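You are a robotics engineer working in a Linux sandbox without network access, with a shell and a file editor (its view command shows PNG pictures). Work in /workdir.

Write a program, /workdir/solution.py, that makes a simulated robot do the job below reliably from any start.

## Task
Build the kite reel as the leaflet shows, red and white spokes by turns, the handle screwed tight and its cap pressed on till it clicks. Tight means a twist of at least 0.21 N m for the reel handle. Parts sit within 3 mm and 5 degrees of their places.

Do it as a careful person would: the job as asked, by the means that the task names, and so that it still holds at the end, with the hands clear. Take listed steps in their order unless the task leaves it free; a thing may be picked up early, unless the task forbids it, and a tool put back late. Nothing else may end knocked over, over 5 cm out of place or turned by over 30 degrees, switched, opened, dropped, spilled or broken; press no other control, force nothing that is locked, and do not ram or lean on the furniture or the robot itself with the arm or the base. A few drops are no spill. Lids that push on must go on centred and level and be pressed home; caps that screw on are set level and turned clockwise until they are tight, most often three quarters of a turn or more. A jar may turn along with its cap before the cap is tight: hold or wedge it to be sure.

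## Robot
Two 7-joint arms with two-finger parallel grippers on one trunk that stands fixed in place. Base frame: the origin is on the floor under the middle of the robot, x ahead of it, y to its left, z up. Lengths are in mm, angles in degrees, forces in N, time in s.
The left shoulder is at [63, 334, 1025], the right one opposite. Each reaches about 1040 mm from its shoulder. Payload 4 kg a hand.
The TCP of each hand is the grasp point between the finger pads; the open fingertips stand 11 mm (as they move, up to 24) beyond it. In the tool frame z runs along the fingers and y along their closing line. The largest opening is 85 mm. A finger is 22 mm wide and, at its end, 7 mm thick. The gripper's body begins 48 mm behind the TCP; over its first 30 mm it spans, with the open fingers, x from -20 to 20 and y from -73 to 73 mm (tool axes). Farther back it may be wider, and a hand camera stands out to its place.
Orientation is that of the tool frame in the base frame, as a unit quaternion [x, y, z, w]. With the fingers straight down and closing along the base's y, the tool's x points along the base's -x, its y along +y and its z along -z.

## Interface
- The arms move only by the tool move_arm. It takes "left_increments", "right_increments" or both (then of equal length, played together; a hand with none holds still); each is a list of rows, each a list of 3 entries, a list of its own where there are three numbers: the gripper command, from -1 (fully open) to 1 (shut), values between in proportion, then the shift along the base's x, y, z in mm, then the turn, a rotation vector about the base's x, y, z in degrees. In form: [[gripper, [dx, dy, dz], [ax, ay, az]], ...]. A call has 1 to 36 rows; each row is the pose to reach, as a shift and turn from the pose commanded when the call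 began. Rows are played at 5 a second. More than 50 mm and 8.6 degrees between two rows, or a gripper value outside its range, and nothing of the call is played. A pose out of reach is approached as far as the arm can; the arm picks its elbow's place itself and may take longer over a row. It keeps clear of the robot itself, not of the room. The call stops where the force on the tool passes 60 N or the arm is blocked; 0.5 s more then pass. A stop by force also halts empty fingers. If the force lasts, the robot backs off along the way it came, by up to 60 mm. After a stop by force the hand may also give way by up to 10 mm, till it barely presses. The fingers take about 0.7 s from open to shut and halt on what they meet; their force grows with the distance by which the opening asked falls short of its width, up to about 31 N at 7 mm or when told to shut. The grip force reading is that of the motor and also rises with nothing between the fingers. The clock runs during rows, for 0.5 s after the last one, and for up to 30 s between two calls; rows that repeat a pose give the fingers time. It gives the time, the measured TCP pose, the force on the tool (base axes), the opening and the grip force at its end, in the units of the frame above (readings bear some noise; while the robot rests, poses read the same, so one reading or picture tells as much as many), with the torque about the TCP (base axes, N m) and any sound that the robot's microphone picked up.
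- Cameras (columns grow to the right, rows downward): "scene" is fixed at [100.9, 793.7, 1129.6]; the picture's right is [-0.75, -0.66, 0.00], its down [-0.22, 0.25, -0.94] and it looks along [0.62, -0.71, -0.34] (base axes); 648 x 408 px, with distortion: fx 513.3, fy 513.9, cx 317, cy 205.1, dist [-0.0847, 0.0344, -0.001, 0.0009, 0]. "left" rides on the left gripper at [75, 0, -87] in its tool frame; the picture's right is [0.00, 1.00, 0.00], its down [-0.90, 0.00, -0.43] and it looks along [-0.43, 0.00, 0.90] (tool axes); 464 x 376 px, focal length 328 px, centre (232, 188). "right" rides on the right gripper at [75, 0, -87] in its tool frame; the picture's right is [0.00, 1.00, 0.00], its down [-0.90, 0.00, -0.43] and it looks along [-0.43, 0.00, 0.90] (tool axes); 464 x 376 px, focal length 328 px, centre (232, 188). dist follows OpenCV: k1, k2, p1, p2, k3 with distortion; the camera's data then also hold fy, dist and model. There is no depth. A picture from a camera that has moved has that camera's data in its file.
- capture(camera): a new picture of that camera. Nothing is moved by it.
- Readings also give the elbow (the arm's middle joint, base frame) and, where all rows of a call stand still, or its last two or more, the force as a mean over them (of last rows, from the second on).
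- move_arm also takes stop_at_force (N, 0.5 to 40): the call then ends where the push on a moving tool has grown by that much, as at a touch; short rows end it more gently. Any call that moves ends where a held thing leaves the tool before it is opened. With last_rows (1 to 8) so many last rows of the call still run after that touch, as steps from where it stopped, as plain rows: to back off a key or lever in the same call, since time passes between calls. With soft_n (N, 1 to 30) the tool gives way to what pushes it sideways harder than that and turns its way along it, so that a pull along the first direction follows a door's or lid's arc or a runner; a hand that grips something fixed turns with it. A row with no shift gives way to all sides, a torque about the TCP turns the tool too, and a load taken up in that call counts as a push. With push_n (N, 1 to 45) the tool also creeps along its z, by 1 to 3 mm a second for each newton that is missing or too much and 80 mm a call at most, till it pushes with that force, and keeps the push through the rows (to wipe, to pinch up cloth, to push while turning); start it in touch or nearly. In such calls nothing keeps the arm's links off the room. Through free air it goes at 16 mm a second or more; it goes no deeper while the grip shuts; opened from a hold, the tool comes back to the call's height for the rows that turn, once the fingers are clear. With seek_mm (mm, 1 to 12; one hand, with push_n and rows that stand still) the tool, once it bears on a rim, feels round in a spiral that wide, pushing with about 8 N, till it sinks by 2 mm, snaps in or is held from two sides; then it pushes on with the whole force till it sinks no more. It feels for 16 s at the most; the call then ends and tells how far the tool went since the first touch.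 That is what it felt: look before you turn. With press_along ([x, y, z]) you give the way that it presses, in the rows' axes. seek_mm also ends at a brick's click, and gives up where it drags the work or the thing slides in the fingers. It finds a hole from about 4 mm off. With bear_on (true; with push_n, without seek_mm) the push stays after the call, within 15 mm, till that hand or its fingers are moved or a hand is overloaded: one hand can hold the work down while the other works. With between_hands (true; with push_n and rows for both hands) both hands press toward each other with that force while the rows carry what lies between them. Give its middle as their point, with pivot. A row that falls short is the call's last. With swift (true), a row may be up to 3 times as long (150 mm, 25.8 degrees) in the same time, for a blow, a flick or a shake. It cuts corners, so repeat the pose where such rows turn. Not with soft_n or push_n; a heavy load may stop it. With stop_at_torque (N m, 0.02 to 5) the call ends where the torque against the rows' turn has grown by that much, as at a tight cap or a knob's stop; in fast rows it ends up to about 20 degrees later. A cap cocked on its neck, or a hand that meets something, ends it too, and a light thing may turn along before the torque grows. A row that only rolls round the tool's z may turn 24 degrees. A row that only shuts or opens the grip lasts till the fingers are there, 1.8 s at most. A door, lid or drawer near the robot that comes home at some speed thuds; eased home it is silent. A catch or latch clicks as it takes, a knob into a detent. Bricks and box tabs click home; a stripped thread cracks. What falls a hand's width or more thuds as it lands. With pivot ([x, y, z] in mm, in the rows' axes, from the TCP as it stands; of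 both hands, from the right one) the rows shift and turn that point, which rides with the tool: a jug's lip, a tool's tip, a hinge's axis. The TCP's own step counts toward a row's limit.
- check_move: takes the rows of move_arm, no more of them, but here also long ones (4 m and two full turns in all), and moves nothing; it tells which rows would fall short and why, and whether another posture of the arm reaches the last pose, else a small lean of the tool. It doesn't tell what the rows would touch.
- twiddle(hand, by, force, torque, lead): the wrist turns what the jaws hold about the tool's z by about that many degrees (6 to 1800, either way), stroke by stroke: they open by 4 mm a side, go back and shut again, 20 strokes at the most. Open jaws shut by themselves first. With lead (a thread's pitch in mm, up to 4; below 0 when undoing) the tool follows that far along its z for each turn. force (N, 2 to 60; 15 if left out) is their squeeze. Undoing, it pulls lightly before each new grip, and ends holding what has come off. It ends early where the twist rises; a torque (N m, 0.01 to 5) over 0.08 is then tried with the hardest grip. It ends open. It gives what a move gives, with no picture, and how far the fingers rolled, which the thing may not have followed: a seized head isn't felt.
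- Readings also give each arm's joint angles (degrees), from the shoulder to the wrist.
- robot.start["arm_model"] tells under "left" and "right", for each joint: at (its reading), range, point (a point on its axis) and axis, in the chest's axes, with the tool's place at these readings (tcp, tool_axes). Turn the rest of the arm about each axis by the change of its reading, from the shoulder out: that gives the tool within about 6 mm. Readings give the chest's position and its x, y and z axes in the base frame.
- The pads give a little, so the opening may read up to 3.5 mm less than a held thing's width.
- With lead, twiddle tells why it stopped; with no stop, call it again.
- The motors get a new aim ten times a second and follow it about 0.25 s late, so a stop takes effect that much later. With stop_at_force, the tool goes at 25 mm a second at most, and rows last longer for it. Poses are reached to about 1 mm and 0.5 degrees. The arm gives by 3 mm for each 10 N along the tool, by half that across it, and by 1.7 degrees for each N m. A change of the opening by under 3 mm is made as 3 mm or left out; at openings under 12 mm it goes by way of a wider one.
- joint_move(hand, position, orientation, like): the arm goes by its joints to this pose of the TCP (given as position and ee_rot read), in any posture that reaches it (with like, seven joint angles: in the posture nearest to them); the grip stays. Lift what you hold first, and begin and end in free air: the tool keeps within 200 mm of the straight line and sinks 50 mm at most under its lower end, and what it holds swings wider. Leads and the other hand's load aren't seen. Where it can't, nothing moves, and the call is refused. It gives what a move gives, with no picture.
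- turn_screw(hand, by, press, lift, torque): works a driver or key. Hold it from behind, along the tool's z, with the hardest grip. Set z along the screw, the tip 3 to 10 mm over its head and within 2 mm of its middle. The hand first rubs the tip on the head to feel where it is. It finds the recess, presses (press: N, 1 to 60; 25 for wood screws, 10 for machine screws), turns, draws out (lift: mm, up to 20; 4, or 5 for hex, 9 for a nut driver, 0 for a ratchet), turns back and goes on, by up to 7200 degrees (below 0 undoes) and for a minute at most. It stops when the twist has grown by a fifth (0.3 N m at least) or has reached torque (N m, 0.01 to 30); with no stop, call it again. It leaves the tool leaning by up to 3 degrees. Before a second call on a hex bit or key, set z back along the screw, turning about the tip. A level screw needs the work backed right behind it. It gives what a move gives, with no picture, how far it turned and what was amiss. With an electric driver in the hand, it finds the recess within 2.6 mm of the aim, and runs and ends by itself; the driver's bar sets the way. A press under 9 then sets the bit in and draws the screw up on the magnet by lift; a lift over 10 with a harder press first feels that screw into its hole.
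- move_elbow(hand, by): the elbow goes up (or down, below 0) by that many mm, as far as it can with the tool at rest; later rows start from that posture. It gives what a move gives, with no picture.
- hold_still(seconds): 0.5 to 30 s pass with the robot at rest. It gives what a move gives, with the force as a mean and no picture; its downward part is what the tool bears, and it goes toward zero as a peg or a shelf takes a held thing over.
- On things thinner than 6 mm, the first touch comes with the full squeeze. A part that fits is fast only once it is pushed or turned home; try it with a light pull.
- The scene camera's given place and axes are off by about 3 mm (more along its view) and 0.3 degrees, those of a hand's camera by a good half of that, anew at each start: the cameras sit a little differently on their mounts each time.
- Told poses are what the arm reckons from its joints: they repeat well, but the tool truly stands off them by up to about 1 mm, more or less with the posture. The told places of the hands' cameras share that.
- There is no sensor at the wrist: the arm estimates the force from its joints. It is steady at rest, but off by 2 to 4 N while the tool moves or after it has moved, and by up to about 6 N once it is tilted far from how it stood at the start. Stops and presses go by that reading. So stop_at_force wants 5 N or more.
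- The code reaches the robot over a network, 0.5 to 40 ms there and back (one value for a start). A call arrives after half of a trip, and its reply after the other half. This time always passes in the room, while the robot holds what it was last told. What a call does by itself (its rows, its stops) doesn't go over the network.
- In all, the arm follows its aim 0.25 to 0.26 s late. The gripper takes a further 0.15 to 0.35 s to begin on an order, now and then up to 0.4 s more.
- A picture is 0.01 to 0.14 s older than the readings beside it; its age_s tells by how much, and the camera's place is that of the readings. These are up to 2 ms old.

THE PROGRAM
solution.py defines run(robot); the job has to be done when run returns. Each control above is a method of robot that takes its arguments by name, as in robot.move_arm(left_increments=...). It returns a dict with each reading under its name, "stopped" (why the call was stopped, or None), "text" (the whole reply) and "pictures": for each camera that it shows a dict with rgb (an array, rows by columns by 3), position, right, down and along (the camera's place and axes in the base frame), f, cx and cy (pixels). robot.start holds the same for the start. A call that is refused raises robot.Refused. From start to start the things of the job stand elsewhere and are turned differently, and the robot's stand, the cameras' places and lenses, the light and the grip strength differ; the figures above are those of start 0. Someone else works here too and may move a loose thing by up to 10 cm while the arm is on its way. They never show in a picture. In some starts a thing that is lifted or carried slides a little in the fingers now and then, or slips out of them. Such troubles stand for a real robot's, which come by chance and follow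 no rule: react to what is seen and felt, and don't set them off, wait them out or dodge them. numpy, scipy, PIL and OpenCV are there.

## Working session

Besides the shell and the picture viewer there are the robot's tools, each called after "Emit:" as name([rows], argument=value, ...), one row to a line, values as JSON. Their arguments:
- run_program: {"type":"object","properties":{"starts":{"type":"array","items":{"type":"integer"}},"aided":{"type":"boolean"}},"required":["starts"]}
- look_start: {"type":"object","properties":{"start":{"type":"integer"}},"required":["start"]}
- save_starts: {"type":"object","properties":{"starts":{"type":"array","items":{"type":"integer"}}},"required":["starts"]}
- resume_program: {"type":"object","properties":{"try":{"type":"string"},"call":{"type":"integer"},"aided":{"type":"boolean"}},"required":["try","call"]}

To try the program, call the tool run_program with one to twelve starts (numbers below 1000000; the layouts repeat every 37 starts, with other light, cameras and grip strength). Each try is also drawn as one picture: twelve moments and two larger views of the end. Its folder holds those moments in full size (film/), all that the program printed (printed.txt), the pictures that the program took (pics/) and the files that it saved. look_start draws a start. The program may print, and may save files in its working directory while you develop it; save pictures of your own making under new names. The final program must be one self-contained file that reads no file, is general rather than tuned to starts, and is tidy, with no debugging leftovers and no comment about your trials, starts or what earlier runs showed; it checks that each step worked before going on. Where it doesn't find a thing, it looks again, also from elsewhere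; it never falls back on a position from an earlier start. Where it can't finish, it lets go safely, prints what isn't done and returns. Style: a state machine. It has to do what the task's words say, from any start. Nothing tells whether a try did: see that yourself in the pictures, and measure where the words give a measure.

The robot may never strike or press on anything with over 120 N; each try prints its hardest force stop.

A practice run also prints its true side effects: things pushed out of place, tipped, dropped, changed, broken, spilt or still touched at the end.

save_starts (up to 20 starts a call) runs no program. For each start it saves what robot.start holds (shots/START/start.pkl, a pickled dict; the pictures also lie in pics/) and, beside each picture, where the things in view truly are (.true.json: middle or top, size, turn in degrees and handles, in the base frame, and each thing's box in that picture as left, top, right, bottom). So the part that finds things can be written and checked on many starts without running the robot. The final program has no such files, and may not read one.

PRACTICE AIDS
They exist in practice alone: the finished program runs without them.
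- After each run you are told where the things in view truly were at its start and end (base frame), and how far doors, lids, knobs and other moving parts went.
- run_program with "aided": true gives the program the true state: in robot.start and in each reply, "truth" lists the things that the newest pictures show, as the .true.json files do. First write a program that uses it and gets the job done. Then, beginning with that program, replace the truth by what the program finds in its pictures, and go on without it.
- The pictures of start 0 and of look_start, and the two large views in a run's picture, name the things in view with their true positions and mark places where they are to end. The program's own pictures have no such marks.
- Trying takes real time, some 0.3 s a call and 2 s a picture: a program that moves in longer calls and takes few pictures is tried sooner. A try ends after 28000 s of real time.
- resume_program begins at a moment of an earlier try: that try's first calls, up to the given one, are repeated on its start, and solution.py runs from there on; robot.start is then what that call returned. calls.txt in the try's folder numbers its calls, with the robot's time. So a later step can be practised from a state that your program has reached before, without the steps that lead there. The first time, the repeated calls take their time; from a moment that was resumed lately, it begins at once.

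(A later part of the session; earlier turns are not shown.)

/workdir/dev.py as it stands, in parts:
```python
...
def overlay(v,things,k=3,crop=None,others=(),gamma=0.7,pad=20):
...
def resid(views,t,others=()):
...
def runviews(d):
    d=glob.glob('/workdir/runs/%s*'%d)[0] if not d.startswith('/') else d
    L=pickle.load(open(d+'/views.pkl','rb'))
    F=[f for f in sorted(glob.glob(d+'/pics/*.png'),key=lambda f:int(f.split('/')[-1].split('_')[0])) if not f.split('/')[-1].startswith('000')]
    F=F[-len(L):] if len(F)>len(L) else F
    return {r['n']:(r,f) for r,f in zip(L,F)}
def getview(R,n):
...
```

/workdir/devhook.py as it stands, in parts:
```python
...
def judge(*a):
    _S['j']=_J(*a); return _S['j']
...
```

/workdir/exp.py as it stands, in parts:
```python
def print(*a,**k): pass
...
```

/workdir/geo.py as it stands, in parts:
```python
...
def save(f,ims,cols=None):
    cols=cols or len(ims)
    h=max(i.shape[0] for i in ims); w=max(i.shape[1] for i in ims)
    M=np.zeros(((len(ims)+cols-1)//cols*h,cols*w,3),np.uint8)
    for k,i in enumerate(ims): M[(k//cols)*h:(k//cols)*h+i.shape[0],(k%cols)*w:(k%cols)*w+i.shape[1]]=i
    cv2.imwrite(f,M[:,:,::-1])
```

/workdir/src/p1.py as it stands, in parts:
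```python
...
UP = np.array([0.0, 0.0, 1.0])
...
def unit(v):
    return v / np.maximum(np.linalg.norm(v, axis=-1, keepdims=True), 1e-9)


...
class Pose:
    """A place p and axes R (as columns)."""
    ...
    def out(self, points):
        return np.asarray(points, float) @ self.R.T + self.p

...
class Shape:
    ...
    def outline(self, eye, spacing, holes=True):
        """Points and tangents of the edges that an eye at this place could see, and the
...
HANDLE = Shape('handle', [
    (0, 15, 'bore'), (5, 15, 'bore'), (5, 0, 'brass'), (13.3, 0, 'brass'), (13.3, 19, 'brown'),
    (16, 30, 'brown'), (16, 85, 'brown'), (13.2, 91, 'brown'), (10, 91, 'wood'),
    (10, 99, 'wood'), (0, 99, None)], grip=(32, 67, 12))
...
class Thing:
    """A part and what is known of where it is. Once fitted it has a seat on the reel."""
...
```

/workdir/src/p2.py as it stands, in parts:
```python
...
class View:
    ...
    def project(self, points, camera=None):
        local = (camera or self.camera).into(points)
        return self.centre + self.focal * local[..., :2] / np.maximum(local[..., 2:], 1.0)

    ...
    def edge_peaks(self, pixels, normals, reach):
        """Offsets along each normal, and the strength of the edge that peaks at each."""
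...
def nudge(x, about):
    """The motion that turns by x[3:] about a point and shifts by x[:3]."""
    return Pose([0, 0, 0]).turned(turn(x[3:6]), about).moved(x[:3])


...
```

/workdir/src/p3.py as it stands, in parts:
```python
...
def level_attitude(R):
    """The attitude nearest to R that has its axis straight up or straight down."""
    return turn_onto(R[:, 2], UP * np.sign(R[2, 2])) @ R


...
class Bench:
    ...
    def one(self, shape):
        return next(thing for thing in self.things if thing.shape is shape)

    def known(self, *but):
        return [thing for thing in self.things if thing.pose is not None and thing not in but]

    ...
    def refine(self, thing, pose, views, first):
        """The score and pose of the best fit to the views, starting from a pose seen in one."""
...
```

```bash
cd /workdir && cat > t.py <<'E'
exec(open('/workdir/dev.py').read())
for run in ('023_start46','023_start43','023_start39'):
    R=runviews(run); print(run)
    for n,(r,f) in R.items():
        if n<320: continue
        print(n,r['side'],r['tool'][0],[(x['name'][:9],x['centre'],x['yaw'],x['tilt'],x.get('foot_top_z')) for x in r['truth'] if x['name'] in('reel disc with axle','reel handle','drilled reel disc')])
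E
python3 t.py | cut -c1-260; tail -5 runs/023_start46/printed.txt; ls runs/023_start46
```

```text
023_start46
322 left [628.  116.2 951.8] [('reel disc', [628.0, 116.0, 813.0], -91.0, 0, [744.0, 881.0]), ('drilled r', [628.0, 116.0, 837.0], 88.0, 0, [824.0, 850.0]), ('reel hand', [628.0, 116.0, 922.0], -90.0, 0, [873.0, 972.0])]
327 left [628.1 116.5 950.6] [('reel disc', [629.0, 116.0, 813.0], -91.0, 0, [744.0, 881.0]), ('drilled r', [629.0, 116.0, 837.0], 88.0, 0, [824.0, 850.0]), ('reel hand', [629.0, 116.0, 921.0], 0.0, 0, [872.0, 971.0])]
336 left [628.7 117.2 951.7] [('reel disc', [629.0, 116.0, 813.0], -92.0, 0, [744.0, 881.0]), ('drilled r', [629.0, 117.0, 837.0], 88.0, 0, [824.0, 850.0]), ('reel hand', [629.0, 116.0, 920.0], 91.0, 0, [871.0, 970.0])]
344 left [628.6 116.8 952. ] [('reel disc', [629.0, 116.0, 813.0], -92.0, 0, [744.0, 881.0]), ('drilled r', [629.0, 117.0, 837.0], 88.0, 0, [824.0, 850.0]), ('reel hand', [629.0, 116.0, 919.0], -180.0, 0, [869.0, 968.0])]
349 left [628.5 116.9 950.6] [('reel disc', [628.0, 116.0, 813.0], -92.0, 0, [744.0, 881.0]), ('drilled r', [628.0, 116.0, 837.0], 88.0, 0, [824.0, 850.0]), ('reel hand', [628.0, 116.0, 918.0], -90.0, 0, [868.0, 967.0])]
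357 left [628.5 117.1 951.8] [('reel disc', [629.0, 117.0, 813.0], 157.0, 0, [744.0, 881.0]), ('drilled r', [629.0, 117.0, 837.0], -24.0, 0, [824.0, 850.0]), ('reel hand', [629.0, 117.0, 917.0], 19.0, 0, [868.0, 967.0])]
363 left [629.6 118.1 952.8] [('reel disc', [631.0, 118.0, 813.0], -79.0, 0, [744.0, 881.0]), ('drilled r', [631.0, 118.0, 837.0], 100.0, 0, [824.0, 850.0]), ('reel hand', [631.0, 118.0, 917.0], 139.0, 0, [868.0, 967.0])]
369 left [630.4 118.4 953.8] [('reel disc', [630.0, 118.0, 813.0], 46.0, 0, [744.0, 881.0]), ('drilled r', [630.0, 118.0, 837.0], -135.0, 0, [824.0, 850.0]), ('reel hand', [630.0, 118.0, 917.0], -99.0, 0, [868.0, 967.0])]
374 left [ 628.8  118.8 1018. ] [('reel disc', [630.0, 118.0, 813.0], 46.0, 0, [744.0, 881.0]), ('drilled r', [630.0, 118.0, 837.0], -135.0, 0, [824.0, 850.0]), ('reel hand', [630.0, 118.0, 917.0], -99.0, 0, [868.0, 967.0])]
383 left [633.  118.2 979.8] [('reel disc', [631.0, 117.0, 813.0], 178.0, 0, [744.0, 881.0]), ('drilled r', [631.0, 118.0, 837.0], -3.0, 0, [824.0, 850.0]), ('reel hand', [631.0, 117.0, 917.0], 32.0, 0, [868.0, 967.0])]
023_start43
325 left [629.7 126.4 951.6] [('reel disc', [629.0, 126.0, 813.0], -92.0, 0, [744.0, 881.0]), ('drilled r', [629.0, 126.0, 837.0], 28.0, 0, [824.0, 850.0]), ('reel hand', [629.0, 126.0, 922.0], 16.0, 0, [873.0, 972.0])]
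331 left [628.9 126.3 950.6] [('reel disc', [628.0, 126.0, 813.0], -92.0, 0, [744.0, 881.0]), ('drilled r', [628.0, 126.0, 837.0], 28.0, 0, [824.0, 850.0]), ('reel hand', [628.0, 126.0, 921.0], 106.0, 0, [872.0, 971.0])]
337 left [628.4 125.1 948.8] [('reel disc', [626.0, 124.0, 813.0], -94.0, 0, [744.0, 881.0]), ('drilled r', [626.0, 123.0, 837.0], 26.0, 0, [824.0, 850.0]), ('reel hand', [626.0, 124.0, 920.0], -164.0, 0, [871.0, 970.0])]
344 left [625.7 122.6 948.1] [('reel disc', [623.0, 121.0, 813.0], -99.0, 0, [744.0, 881.0]), ('drilled r', [623.0, 121.0, 837.0], 21.0, 0, [824.0, 850.0]), ('reel hand', [623.0, 121.0, 919.0], -74.0, 0, [869.0, 968.0])]
352 left [623.5 119.8 946.6] [('reel disc', [622.0, 119.0, 813.0], -104.0, 0, [744.0, 881.0]), ('drilled r', [621.0, 118.0, 837.0], 16.0, 0, [824.0, 850.0]), ('reel hand', [621.0, 119.0, 918.0], 16.0, 0, [868.0, 967.0])]
358 left [621.6 118.4 946.9] [('reel disc', [620.0, 118.0, 813.0], 120.0, 0, [744.0, 881.0]), ('drilled r', [620.0, 119.0, 837.0], -120.0, 0, [824.0, 850.0]), ('reel hand', [620.0, 118.0, 917.0], 106.0, 0, [868.0, 967.0])]
365 left [620.7 118.5 946.6] [('reel disc', [621.0, 119.0, 813.0], -143.0, 0, [744.0, 881.0]), ('drilled r', [620.0, 118.0, 837.0], -23.0, 0, [824.0, 850.0]), ('reel hand', [621.0, 119.0, 917.0], -163.0, 0, [868.0, 967.0])]
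371 left [620.4 119.  946.6] [('reel disc', [621.0, 119.0, 813.0], -47.0, 0, [744.0, 881.0]), ('drilled r', [621.0, 119.0, 837.0], 73.0, 0, [824.0, 850.0]), ('reel hand', [621.0, 119.0, 917.0], -73.0, 0, [868.0, 967.0])]
378 left [620.7 118.4 946.2] [('reel disc', [620.0, 119.0, 813.0], 47.0, 0, [744.0, 881.0]), ('drilled r', [621.0, 119.0, 837.0], 166.0, 0, [824.0, 850.0]), ('reel hand', [620.0, 119.0, 917.0], 17.0, 0, [868.0, 967.0])]
384 left [621.1 119.  948.8] [('reel disc', [621.0, 119.0, 813.0], 140.0, 0, [744.0, 881.0]), ('drilled r', [621.0, 120.0, 837.0], -101.0, 0, [824.0, 850.0]), ('reel hand', [621.0, 119.0, 917.0], 107.0, 0, [868.0, 967.0])]
391 left [620.3 119.2 945.9] [('reel disc', [619.0, 118.0, 813.0], -127.0, 0, [744.0, 881.0]), ('drilled r', [619.0, 118.0, 837.0], -8.0, 0, [824.0, 850.0]), ('reel hand', [619.0, 118.0, 917.0], -161.0, 0, [868.0, 967.0])]
398 left [620.8 118.7 948.6] [('reel disc', [622.0, 119.0, 813.0], -34.0, 0, [744.0, 881.0]), ('drilled r', [622.0, 118.0, 837.0], 86.0, 0, [824.0, 850.0]), ('reel hand', [622.0, 119.0, 917.0], -69.0, 0, [868.0, 967.0])]
404 left [621.1 119.  946.3] [('reel disc', [620.0, 119.0, 813.0], 62.0, 0, [744.0, 881.0]), ('drilled r', [620.0, 120.0, 837.0], -179.0, 0, [824.0, 850.0]), ('reel hand', [620.0, 119.0, 917.0], 25.0, 0, [868.0, 967.0])]
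409 left [620.4 119.4 946.6] [('reel disc', [620.0, 119.0, 813.0], 161.0, 0, [744.0, 881.0]), ('drilled r', [619.0, 120.0, 837.0], -80.0, 0, [824.0, 850.0]), ('reel hand', [620.0, 119.0, 917.0], 123.0, 0, [868.0, 967.0])]
023_start39
322 left [555.2 -16.2 877.2] [('reel disc', [636.0, 118.0, 813.0], -89.0, 0, [744.0, 881.0]), ('drilled r', [636.0, 118.0, 837.0], -30.0, 0, [824.0, 850.0]), ('reel hand', [555.0, -18.0, 793.0], -149.0, 0, [744.0, 843.0])]
325 left [556.1 -18.6 822.3] [('reel disc', [636.0, 118.0, 813.0], -89.0, 0, [744.0, 881.0]), ('drilled r', [636.0, 118.0, 837.0], -30.0, 0, [824.0, 850.0]), ('reel hand', [555.0, -18.0, 793.0], -149.0, 0, [744.0, 843.0])]
328 left [637.8 117.4 980.6] [('reel disc', [636.0, 118.0, 813.0], -89.0, 0, [744.0, 881.0]), ('drilled r', [636.0, 118.0, 837.0], -30.0, 0, [824.0, 850.0]), ('reel hand', [637.0, 118.0, 952.0], -149.0, 0, [902.0, 1001.0])]
338 left [ 613.5  125.8 1023.3] [('reel disc', [636.0, 118.0, 813.0], -89.0, 0, [744.0, 881.0]), ('drilled r', [636.0, 118.0, 837.0], -30.0, 0, [824.0, 850.0]), ('reel hand', [636.0, 118.0, 923.0], -149.0, 0, [874.0, 973.0])]
341 left [ 636.6  117.6 1007.9] [('reel disc', [636.0, 118.0, 813.0], -89.0, 0, [744.0, 881.0]), ('drilled r', [636.0, 118.0, 837.0], -30.0, 0, [824.0, 850.0]), ('reel hand', [636.0, 118.0, 923.0], -149.0, 0, [874.0, 973.0])]
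349 left [637.3 116.7 950.9] [('reel disc', [635.0, 115.0, 813.0], -92.0, 0, [744.0, 881.0]), ('drilled r', [635.0, 114.0, 837.0], -33.0, 0, [824.0, 850.0]), ('reel hand', [635.0, 115.0, 922.0], -60.0, 0, [873.0, 972.0])]
355 left [635.1 113.9 950.6] [('reel disc', [634.0, 113.0, 813.0], -96.0, 0, [744.0, 881.0]), ('drilled r', [634.0, 113.0, 837.0], -36.0, 0, [824.0, 850.0]), ('reel hand', [634.0, 113.0, 921.0], 30.0, 0, [872.0, 971.0])]
362 left [634.1 112.3 949.2] [('reel disc', [632.0, 111.0, 813.0], -100.0, 0, [744.0, 881.0]), ('drilled r', [632.0, 111.0, 837.0], -40.0, 0, [824.0, 850.0]), ('reel hand', [632.0, 111.0, 920.0], 119.0, 0, [871.0, 970.0])]
369 left [633.1 110.8 949.5] [('reel disc', [632.0, 111.0, 813.0], -101.0, 0, [744.0, 881.0]), ('drilled r', [632.0, 110.0, 837.0], -41.0, 0, [824.0, 850.0]), ('reel hand', [632.0, 111.0, 919.0], -151.0, 0, [869.0, 968.0])]
375 left [632.5 109.9 948.1] [('reel disc', [631.0, 110.0, 813.0], -105.0, 0, [744.0, 881.0]), ('drilled r', [631.0, 109.0, 837.0], -45.0, 0, [824.0, 850.0]), ('reel hand', [631.0, 110.0, 918.0], -60.0, 0, [868.0, 967.0])]
381 left [630.5 108.7 946.5] [('reel disc', [628.0, 109.0, 813.0], 131.0, 0, [744.0, 881.0]), ('drilled r', [628.0, 109.0, 837.0], -169.0, 0, [824.0, 850.0]), ('reel hand', [628.0, 109.0, 917.0], 48.0, 0, [868.0, 967.0])]
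387 left [627.5 109.7 946.6] [('reel disc', [628.0, 110.0, 813.0], -119.0, 0, [744.0, 881.0]), ('drilled r', [628.0, 109.0, 837.0], -59.0, 0, [824.0, 850.0]), ('reel hand', [628.0, 110.0, 917.0], 141.0, 0, [868.0, 967.0])]
412 left [626.3 108.4 949.2] [('reel disc', [629.0, 110.0, 813.0], -119.0, 0, [744.0, 882.0]), ('drilled r', [629.0, 110.0, 837.0], -59.0, 0, [824.0, 850.0]), ('reel hand', [629.0, 110.0, 917.0], 133.0, 0, [868.0, 967.0])]
   #383 follow_reel False 0.32 [628.1 118.6 732.5] -17.4 err[-2.9  1.6  0.9] lean 0.0/0 spin -15.4
   #383 follow_reel False 0.06 [653.1 121.1 732.5] -17.4 err[22.1  4.1  0.9] lean 0.0/0 spin -15.4
handle run down: the reel is not to be seen
not done: handle run down, handle tight, cap set on, cap pressed home, last look
end #386 t=660 real=1557
calls.txt
film
film.png
pics
printed.txt
solution.py
state_0.pkl
state_110.pkl
state_131.pkl
state_150.pkl
state_167.pkl
state_189.pkl
state_211.pkl
state_229.pkl
state_250.pkl
state_266.pkl
state_312.pkl
state_322.pkl
state_327.pkl
state_336.pkl
state_344.pkl
state_349.pkl
state_357.pkl
state_363.pkl
state_369.pkl
state_43.pkl
state_91.pkl
views.pkl
```

```bash
cd /workdir && cat > t.py <<'E'
exec(open('/workdir/dev.py').read())
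R=runviews('023_start46')
print([ (n,round(float(np.linalg.det(r['things'][0][1]))-1,7)) for n,(r,f) in R.items() if n>250 and r['things'][0] is not None])
ims=[]
for run,ns in (('023_start39',(322,325,328,338,349)),('023_start46',(303,306,312,322))):
    R=runviews(run); print(list(R)[-22:])
    for n in ns:
        if n not in R: continue
        v,b=getview(R,n); h=b.one(HANDLE)
        ims.append(cv2.resize(overlay(v,[h],2,None,b.known(h)),None,fx=.62,fy=.62,interpolation=cv2.INTER_AREA))
save('v/a.png',ims,3)
E
python3 t.py
```

```text
[(253, 0.0), (256, 0.0), (259, 0.0), (266, 1e-07), (271, 2e-07), (273, 2e-07), (276, 2e-07), (279, 2e-07), (283, 2e-07), (290, 2e-07), (293, 2e-07), (300, 2e-07), (303, 2e-07), (306, 2e-07), (312, 5e-07), (315, 1.5e-06), (322, 4.5e-06), (327, 1.34e-05), (336, 4.03e-05), (344, 0.000121), (349, 0.0003631), (357, 0.0010897), (363, 0.0032726), (369, 0.0098501), (374, 0.0298422), (383, 0.092225)]
[278, 287, 292, 294, 298, 301, 305, 312, 315, 322, 325, 328, 338, 341, 349, 355, 362, 369, 375, 381, 387, 412]
[271, 273, 276, 279, 283, 290, 293, 300, 303, 306, 312, 315, 322, 327, 336, 344, 349, 357, 363, 369, 374, 383]
```

View /workdir/v/a.png

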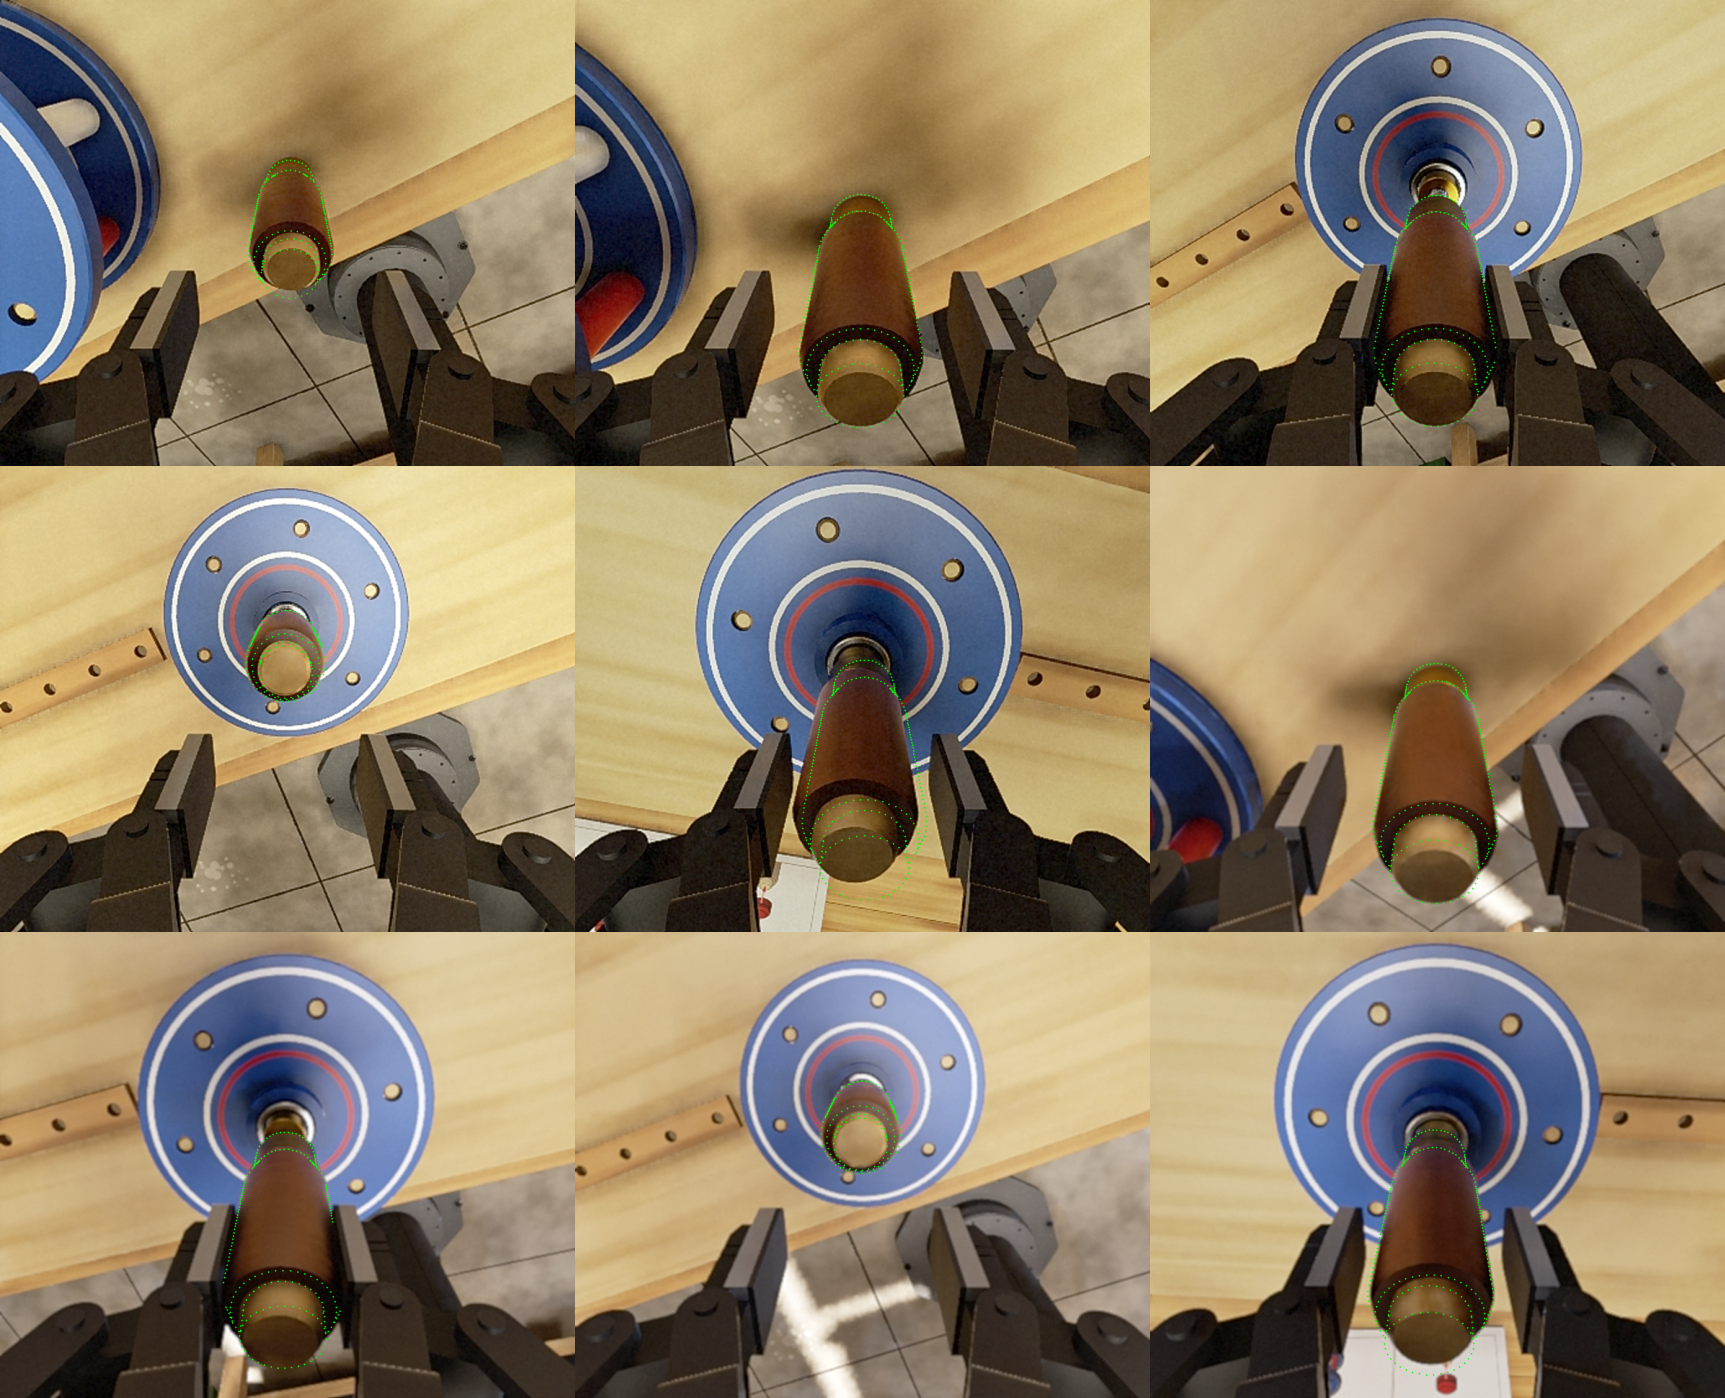

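```bash
cd /workdir && cat > t.py <<'E'
exec(open('/workdir/refine.py').read())
ims=[]
for run,ns in (('023_start39',(292,294,301,305,312,315,325)),('023_start43',(273,278,288,298)),('023_start46',(279,283,293,303))):
    R=runviews(run); print([(n,r['side'],r['load']) for n,(r,f) in R.items() if n>258])
    for n in ns:
        if n not in R: continue
        v,b=getview(R,n); h=b.one(HANDLE)
        im=overlay(v,[h],2,480,b.known(h),gamma=0.6)
        ims.append(im)
save('v/a.png',ims,4)
E
python3 t.py
```

```text
[(260, 'left', 8), (269, 'left', None), (272, 'left', None), (275, 'left', None), (278, 'left', 12), (287, 'left', None), (292, 'right', None), (294, 'right', None), (298, 'right', None), (301, 'right', None), (305, 'right', 10), (312, 'right', None), (315, 'right', None), (322, 'left', None), (325, 'left', None), (328, 'left', 10), (338, 'left', None), (341, 'left', None), (349, 'left', None), (355, 'left', None), (362, 'left', None), (369, 'left', None), (375, 'left', None), (381, 'left', None), (387, 'left', None), (412, 'left', None)]
[(263, 'right', None), (265, 'right', None), (270, 'right', None), (273, 'right', None), (278, 'right', 10), (285, 'right', None), (288, 'right', None), (295, 'left', None), (298, 'left', None), (301, 'left', 10), (311, 'left', None), (313, 'left', None), (316, 'left', None), (325, 'left', None), (331, 'left', None), (337, 'left', None), (344, 'left', None), (352, 'left', None), (358, 'left', None), (365, 'left', None), (371, 'left', None), (378, 'left', None), (384, 'left', None), (391, 'left', None), (398, 'left', None), (404, 'left', None), (409, 'left', None)]
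[(259, 'left', 12), (266, 'left', None), (271, 'right', None), (273, 'right', None), (276, 'right', None), (279, 'right', None), (283, 'right', 10), (290, 'right', None), (293, 'right', None), (300, 'left', None), (303, 'left', None), (306, 'left', 10), (312, 'left', None), (315, 'left', None), (322, 'left', None), (327, 'left', None), (336, 'left', None), (344, 'left', None), (349, 'left', None), (357, 'left', None), (363, 'left', None), (369, 'left', None), (374, 'left', None), (383, 'left', None)]
```

View /workdir/v/a.png

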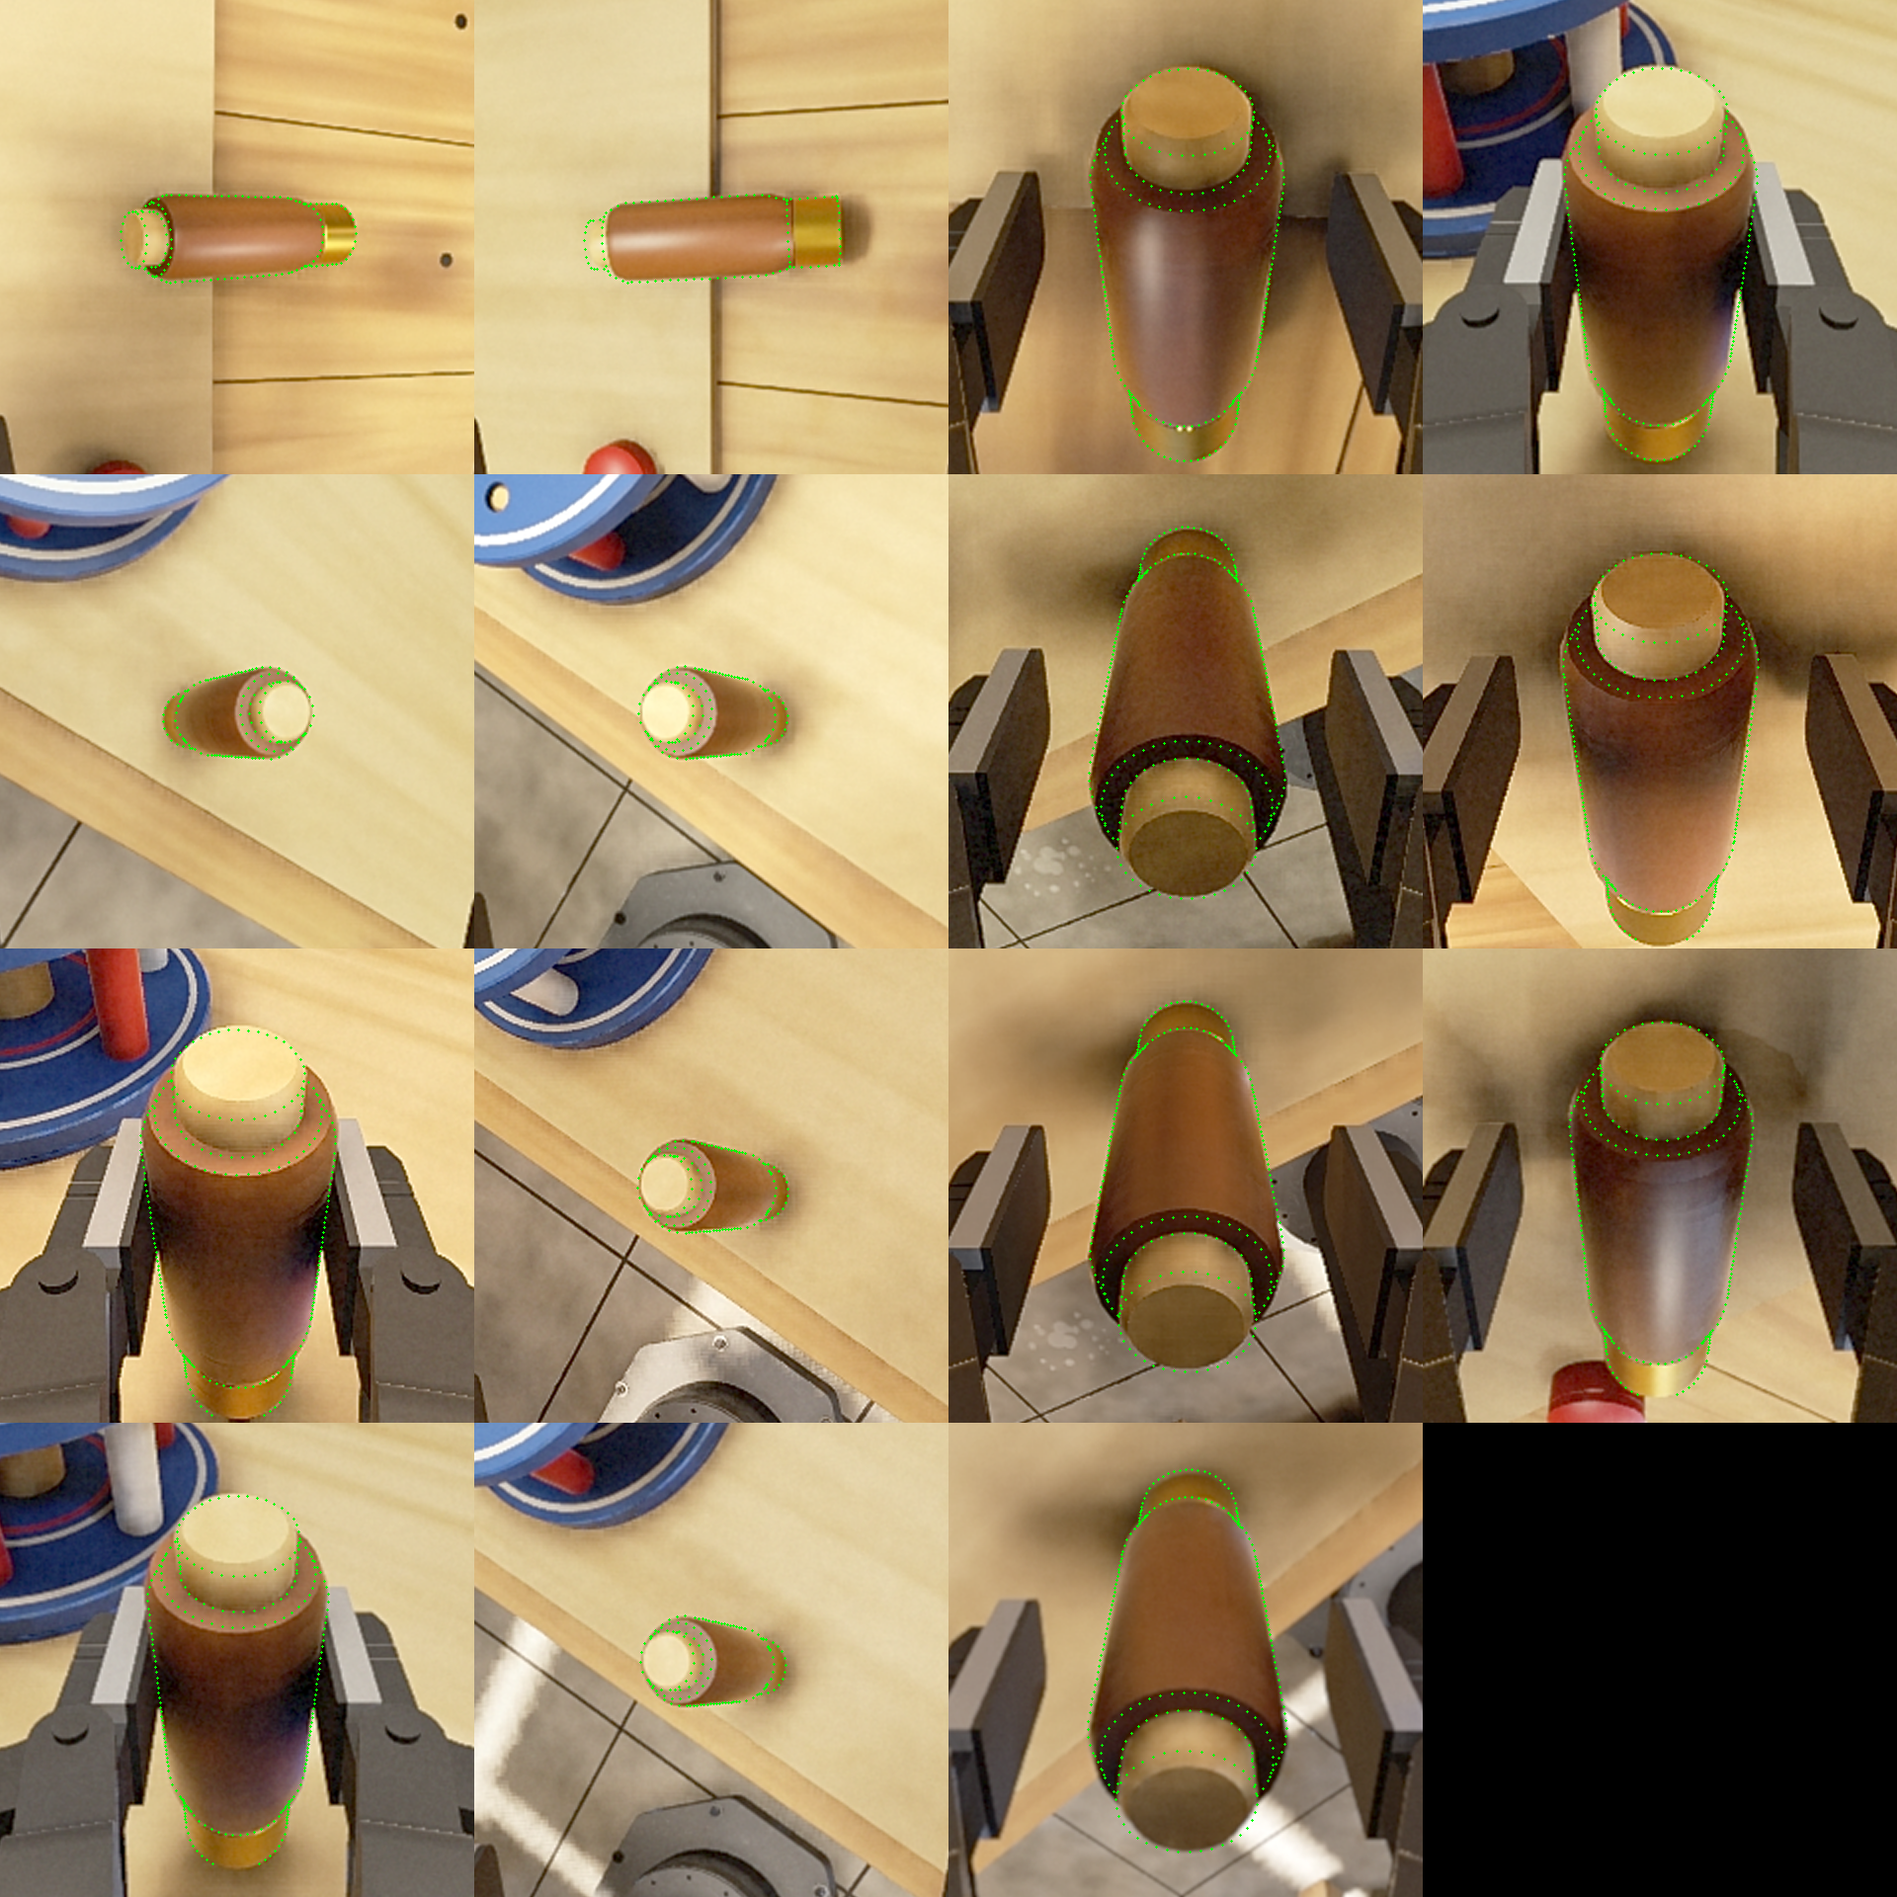

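```bash
cd /workdir && cat >> refine.py <<'E'

def joint2(groups,sh,free,iters=5,reach=3):
    """groups: list of (views, pose, spread6, others)"""
    names=list(free); c0=sh.corners.copy(); ns=len(names); x=np.zeros(ns+6*len(groups))
    def mk(x):
        c=c0.copy()
        for v,nm in zip(x,names):
            for i,k in free[nm]: c[i,k]+=v
        return c
    P=np.diag(np.r_[[.3]*ns,np.concatenate([np.array(g[2],float)**-2 for g in groups])])
    for it in range(iters):
        c=mk(x); s=Shape(sh.name,[(r,h,p) for (r,h),p in zip(c,sh.paints)],(1,1,1),sh.holes)
        J=[];O=[];W=[];T=[]
        for gi,(views,pose,_,oth) in enumerate(groups):
            mid=pose.out(sh.middle); t=Thing(s,nudge(x[ns+6*gi:ns+6*gi+6],mid)*pose); T.append(t)
            for v in views:
                pts,nr,e=v.outline(t,oth,spacing=2.5,holes=False)
                if len(pts)<8: continue
                w3=t.pose.out(pts); px=v.project(w3); o,st=v.edge_peaks(px,nr,reach)
                w=st*np.exp(-.5*(o/(2 if it<2 else 1))**2); k=w.argmax(1); i=np.arange(len(k))
                rad=unit(pts*[1,1,0]); A=np.zeros((len(pts),len(x)))
                def d(dp): return ((v.project(w3+.01*dp)-px)*nr).sum(1)/.01
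                for a in range(3):
                    A[:,ns+6*gi+a]=d(np.eye(3)[a]); A[:,ns+6*gi+3+a]=d(np.cross(np.eye(3)[a],w3-mid)*np.pi/180)
                ci=e//2; side=e%2==1
                share=np.zeros(len(pts)); nx=(ci+1)%len(c); run=c[nx]-c[ci]
                share[side]=(((np.c_[np.hypot(pts[:,0],pts[:,1]),pts[:,2]]-c[ci])*run).sum(1)/(run**2).sum(1))[side]
                for q,nm in enumerate(names):
                    dp=np.zeros_like(pts)
                    for j,kk in free[nm]:
                        wt=(ci==j)*(1-share)+(nx==j)*share*side
                        dp+=wt[:,None]*(rad if kk==0 else UP)
                    A[:,q]=d(dp@t.pose.R.T)
                J.append(A); O.append(o[i,k]); W.append(w[i,k])
        J,O,W=map(np.concatenate,(J,O,W))
        H=(J.T*W)@J+P
        x+=np.linalg.solve(H,(J.T*W)@O-P@x)
    sd=np.sqrt(np.diag(np.linalg.inv(H)))
    print(sh.name,' '.join('%s %.2f±%.2f'%(nm,mk(x)[free[nm][0]],s_) for nm,s_ in zip(names,sd)),'rms %.2f'%np.sqrt((W*O**2).sum()/W.sum()))
    return T
E
cat > t.py <<'E'
exec(open('/workdir/refine.py').read())
H2=Shape('handle', [
    (0, 15, 'bore'), (5, 15, 'bore'), (5, 0, 'brass'), (13.3, 0, 'brass'), (13.3, 19, 'brown'),
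    (16, 30, 'brown'), (16, 85, 'brown'), (13.7, 90.5, 'brown'), (10, 90.5, 'wood'),
    (10, 97.3, 'wood'), (8.6,99,'wood'), (0, 99, None)], grip=(32, 67, 12))
H2.creases[10]=True
G=[]
for run,gs in (('023_start39',[((292,294,298,301),301,0),((305,),305,2),((312,315),315,1),((322,325),325,1),((328,),328,2)]),('023_start43',[((263,265,270,273),273,0),((278,),278,2),((285,288),288,1),((295,298),298,1),((301,),301,2)]),('023_start46',[((271,273,276,279),279,0),((283,),283,2),((290,293),293,1),((300,),300,1),((303,),303,1)])):
    R=runviews(run)
    for ns,ref,kind in gs:
        v,b=getview(R,ref); h=b.one(HANDLE)
        pose=h.pose
        if kind==1: pose=Pose([*pose.p[:2],744],level_attitude(pose.R))
        G.append(([getview(R,n)[0] for n in ns],pose,[[2,2,1,2,2,2],[2,2,.3,.3,.3,1],[1,1,1,1,1,1]][kind],[]))
import builtins
_S=Shape
class Shape(_S):
    def __init__(s,*a,**k):
        _S.__init__(s,*a,**k); s.creases[10]=True
T=joint2(G,H2,dict(fr=[(3,0),(4,0)],fh=[(4,1)],r1=[(5,0)],h1=[(5,1)],r2=[(6,0)],h2=[(6,1)],r3=[(7,0)],h3=[(7,1),(8,1)],pr=[(8,0),(9,0)],ph=[(9,1)],tr=[(10,0)],th=[(10,1),(11,1)]),7)
ims=[]
for g,t in zip(G,T):
    print('%.2f'%judge(g[0][-1:],t,[]),t.pose.p-g[1].p,end=' | ')
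    if len(ims)<8: ims.append(overlay(g[0][-1],[t],2,480,[],gamma=0.6))
resid([v for g in G[:1] for v in g[0]],T[0])
save('v/a.png',ims,4)
E
python3 t.py
```

```text
handle fr 13.26±0.03 fh 17.11±0.09 r1 15.48±0.03 h1 24.36±0.21 r2 15.93±0.02 h2 84.49±0.20 r3 14.51±0.02 h3 89.83±0.08 pr 10.13±0.02 ph 96.53±0.11 tr 8.58±0.02 th 98.90±0.08 rms 0.48
0.67 [0.3  0.5  0.51] | 0.79 [-0.92  0.11  1.25] | 0.55 [-0.13 -0.47 -0.26] | 0.80 [-0.37  0.13 -0.12] | 0.48 [ 0.2  -0.34  1.06] | 0.85 [-0.85 -0.02  0.21] | 0.75 [ 0.01 -0.32  1.92] | 0.82 [ 0.44 -0.3   0.08] | 0.78 [-0.46  0.49 -0.55] | 0.48 [ 0.45 -0.1   1.06] | 0.55 [0.48 0.96 0.03] | 0.65 [-0.19 -0.41  2.33] | 0.58 [ 0.25 -0.55 -0.18] | 0.72 [ 0.46  1.09 -0.18] | 0.72 [-0.52  0.5  -0.32] |    ('ring', (13.25895313259542, 0.0)) 128 str 0.64 dr,dz [-0.11 -0.25]
   ('side', (13.25895313259542, 0.0)) 92 str 0.79 dr,dz [-0.02  0.  ]
   ('ring', (13.25895313259542, 17.150044031054247)) 104 str 0.44 dr,dz [-0.13 -0.13]
   ('side', (13.25895313259542, 17.150044031054247)) 54 str 0.67 dr,dz [-0.16  0.  ]
   ('ring', (15.48556225746606, 24.376783043715296)) 35 str 0.54 dr,dz [-0.06 -0.08]
   ('side', (15.48556225746606, 24.376783043715296)) 360 str 0.79 dr,dz [0.13 0.  ]
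   ('ring', (15.927414755578305, 84.49430623903011)) 20 str 0.85 dr,dz [ 0.04 -0.01]
   ('side', (15.927414755578305, 84.49430623903011)) 36 str 0.88 dr,dz [-0.02  0.  ]
   ('ring', (14.5137305292846, 89.8328418965506)) 201 str 0.77 dr,dz [-0.03 -0.05]
   ('ring', (10.127674970502634, 89.8328418965506)) 87 str 0.95 dr,dz [-0.04 -0.07]
   ('side', (10.127674970502634, 89.8328418965506)) 44 str 0.80 dr,dz [0.06 0.  ]
   ('ring', (10.127674970502634, 96.53945845100641)) 29 str 0.72 dr,dz [0.02 0.11]
   ('side', (10.127674970502634, 96.53945845100641)) 22 str 0.63 dr,dz [0.16 0.  ]
   ('ring', (8.57552828479095, 98.90257270535996)) 167 str 0.57 dr,dz [0.06 0.02]
```

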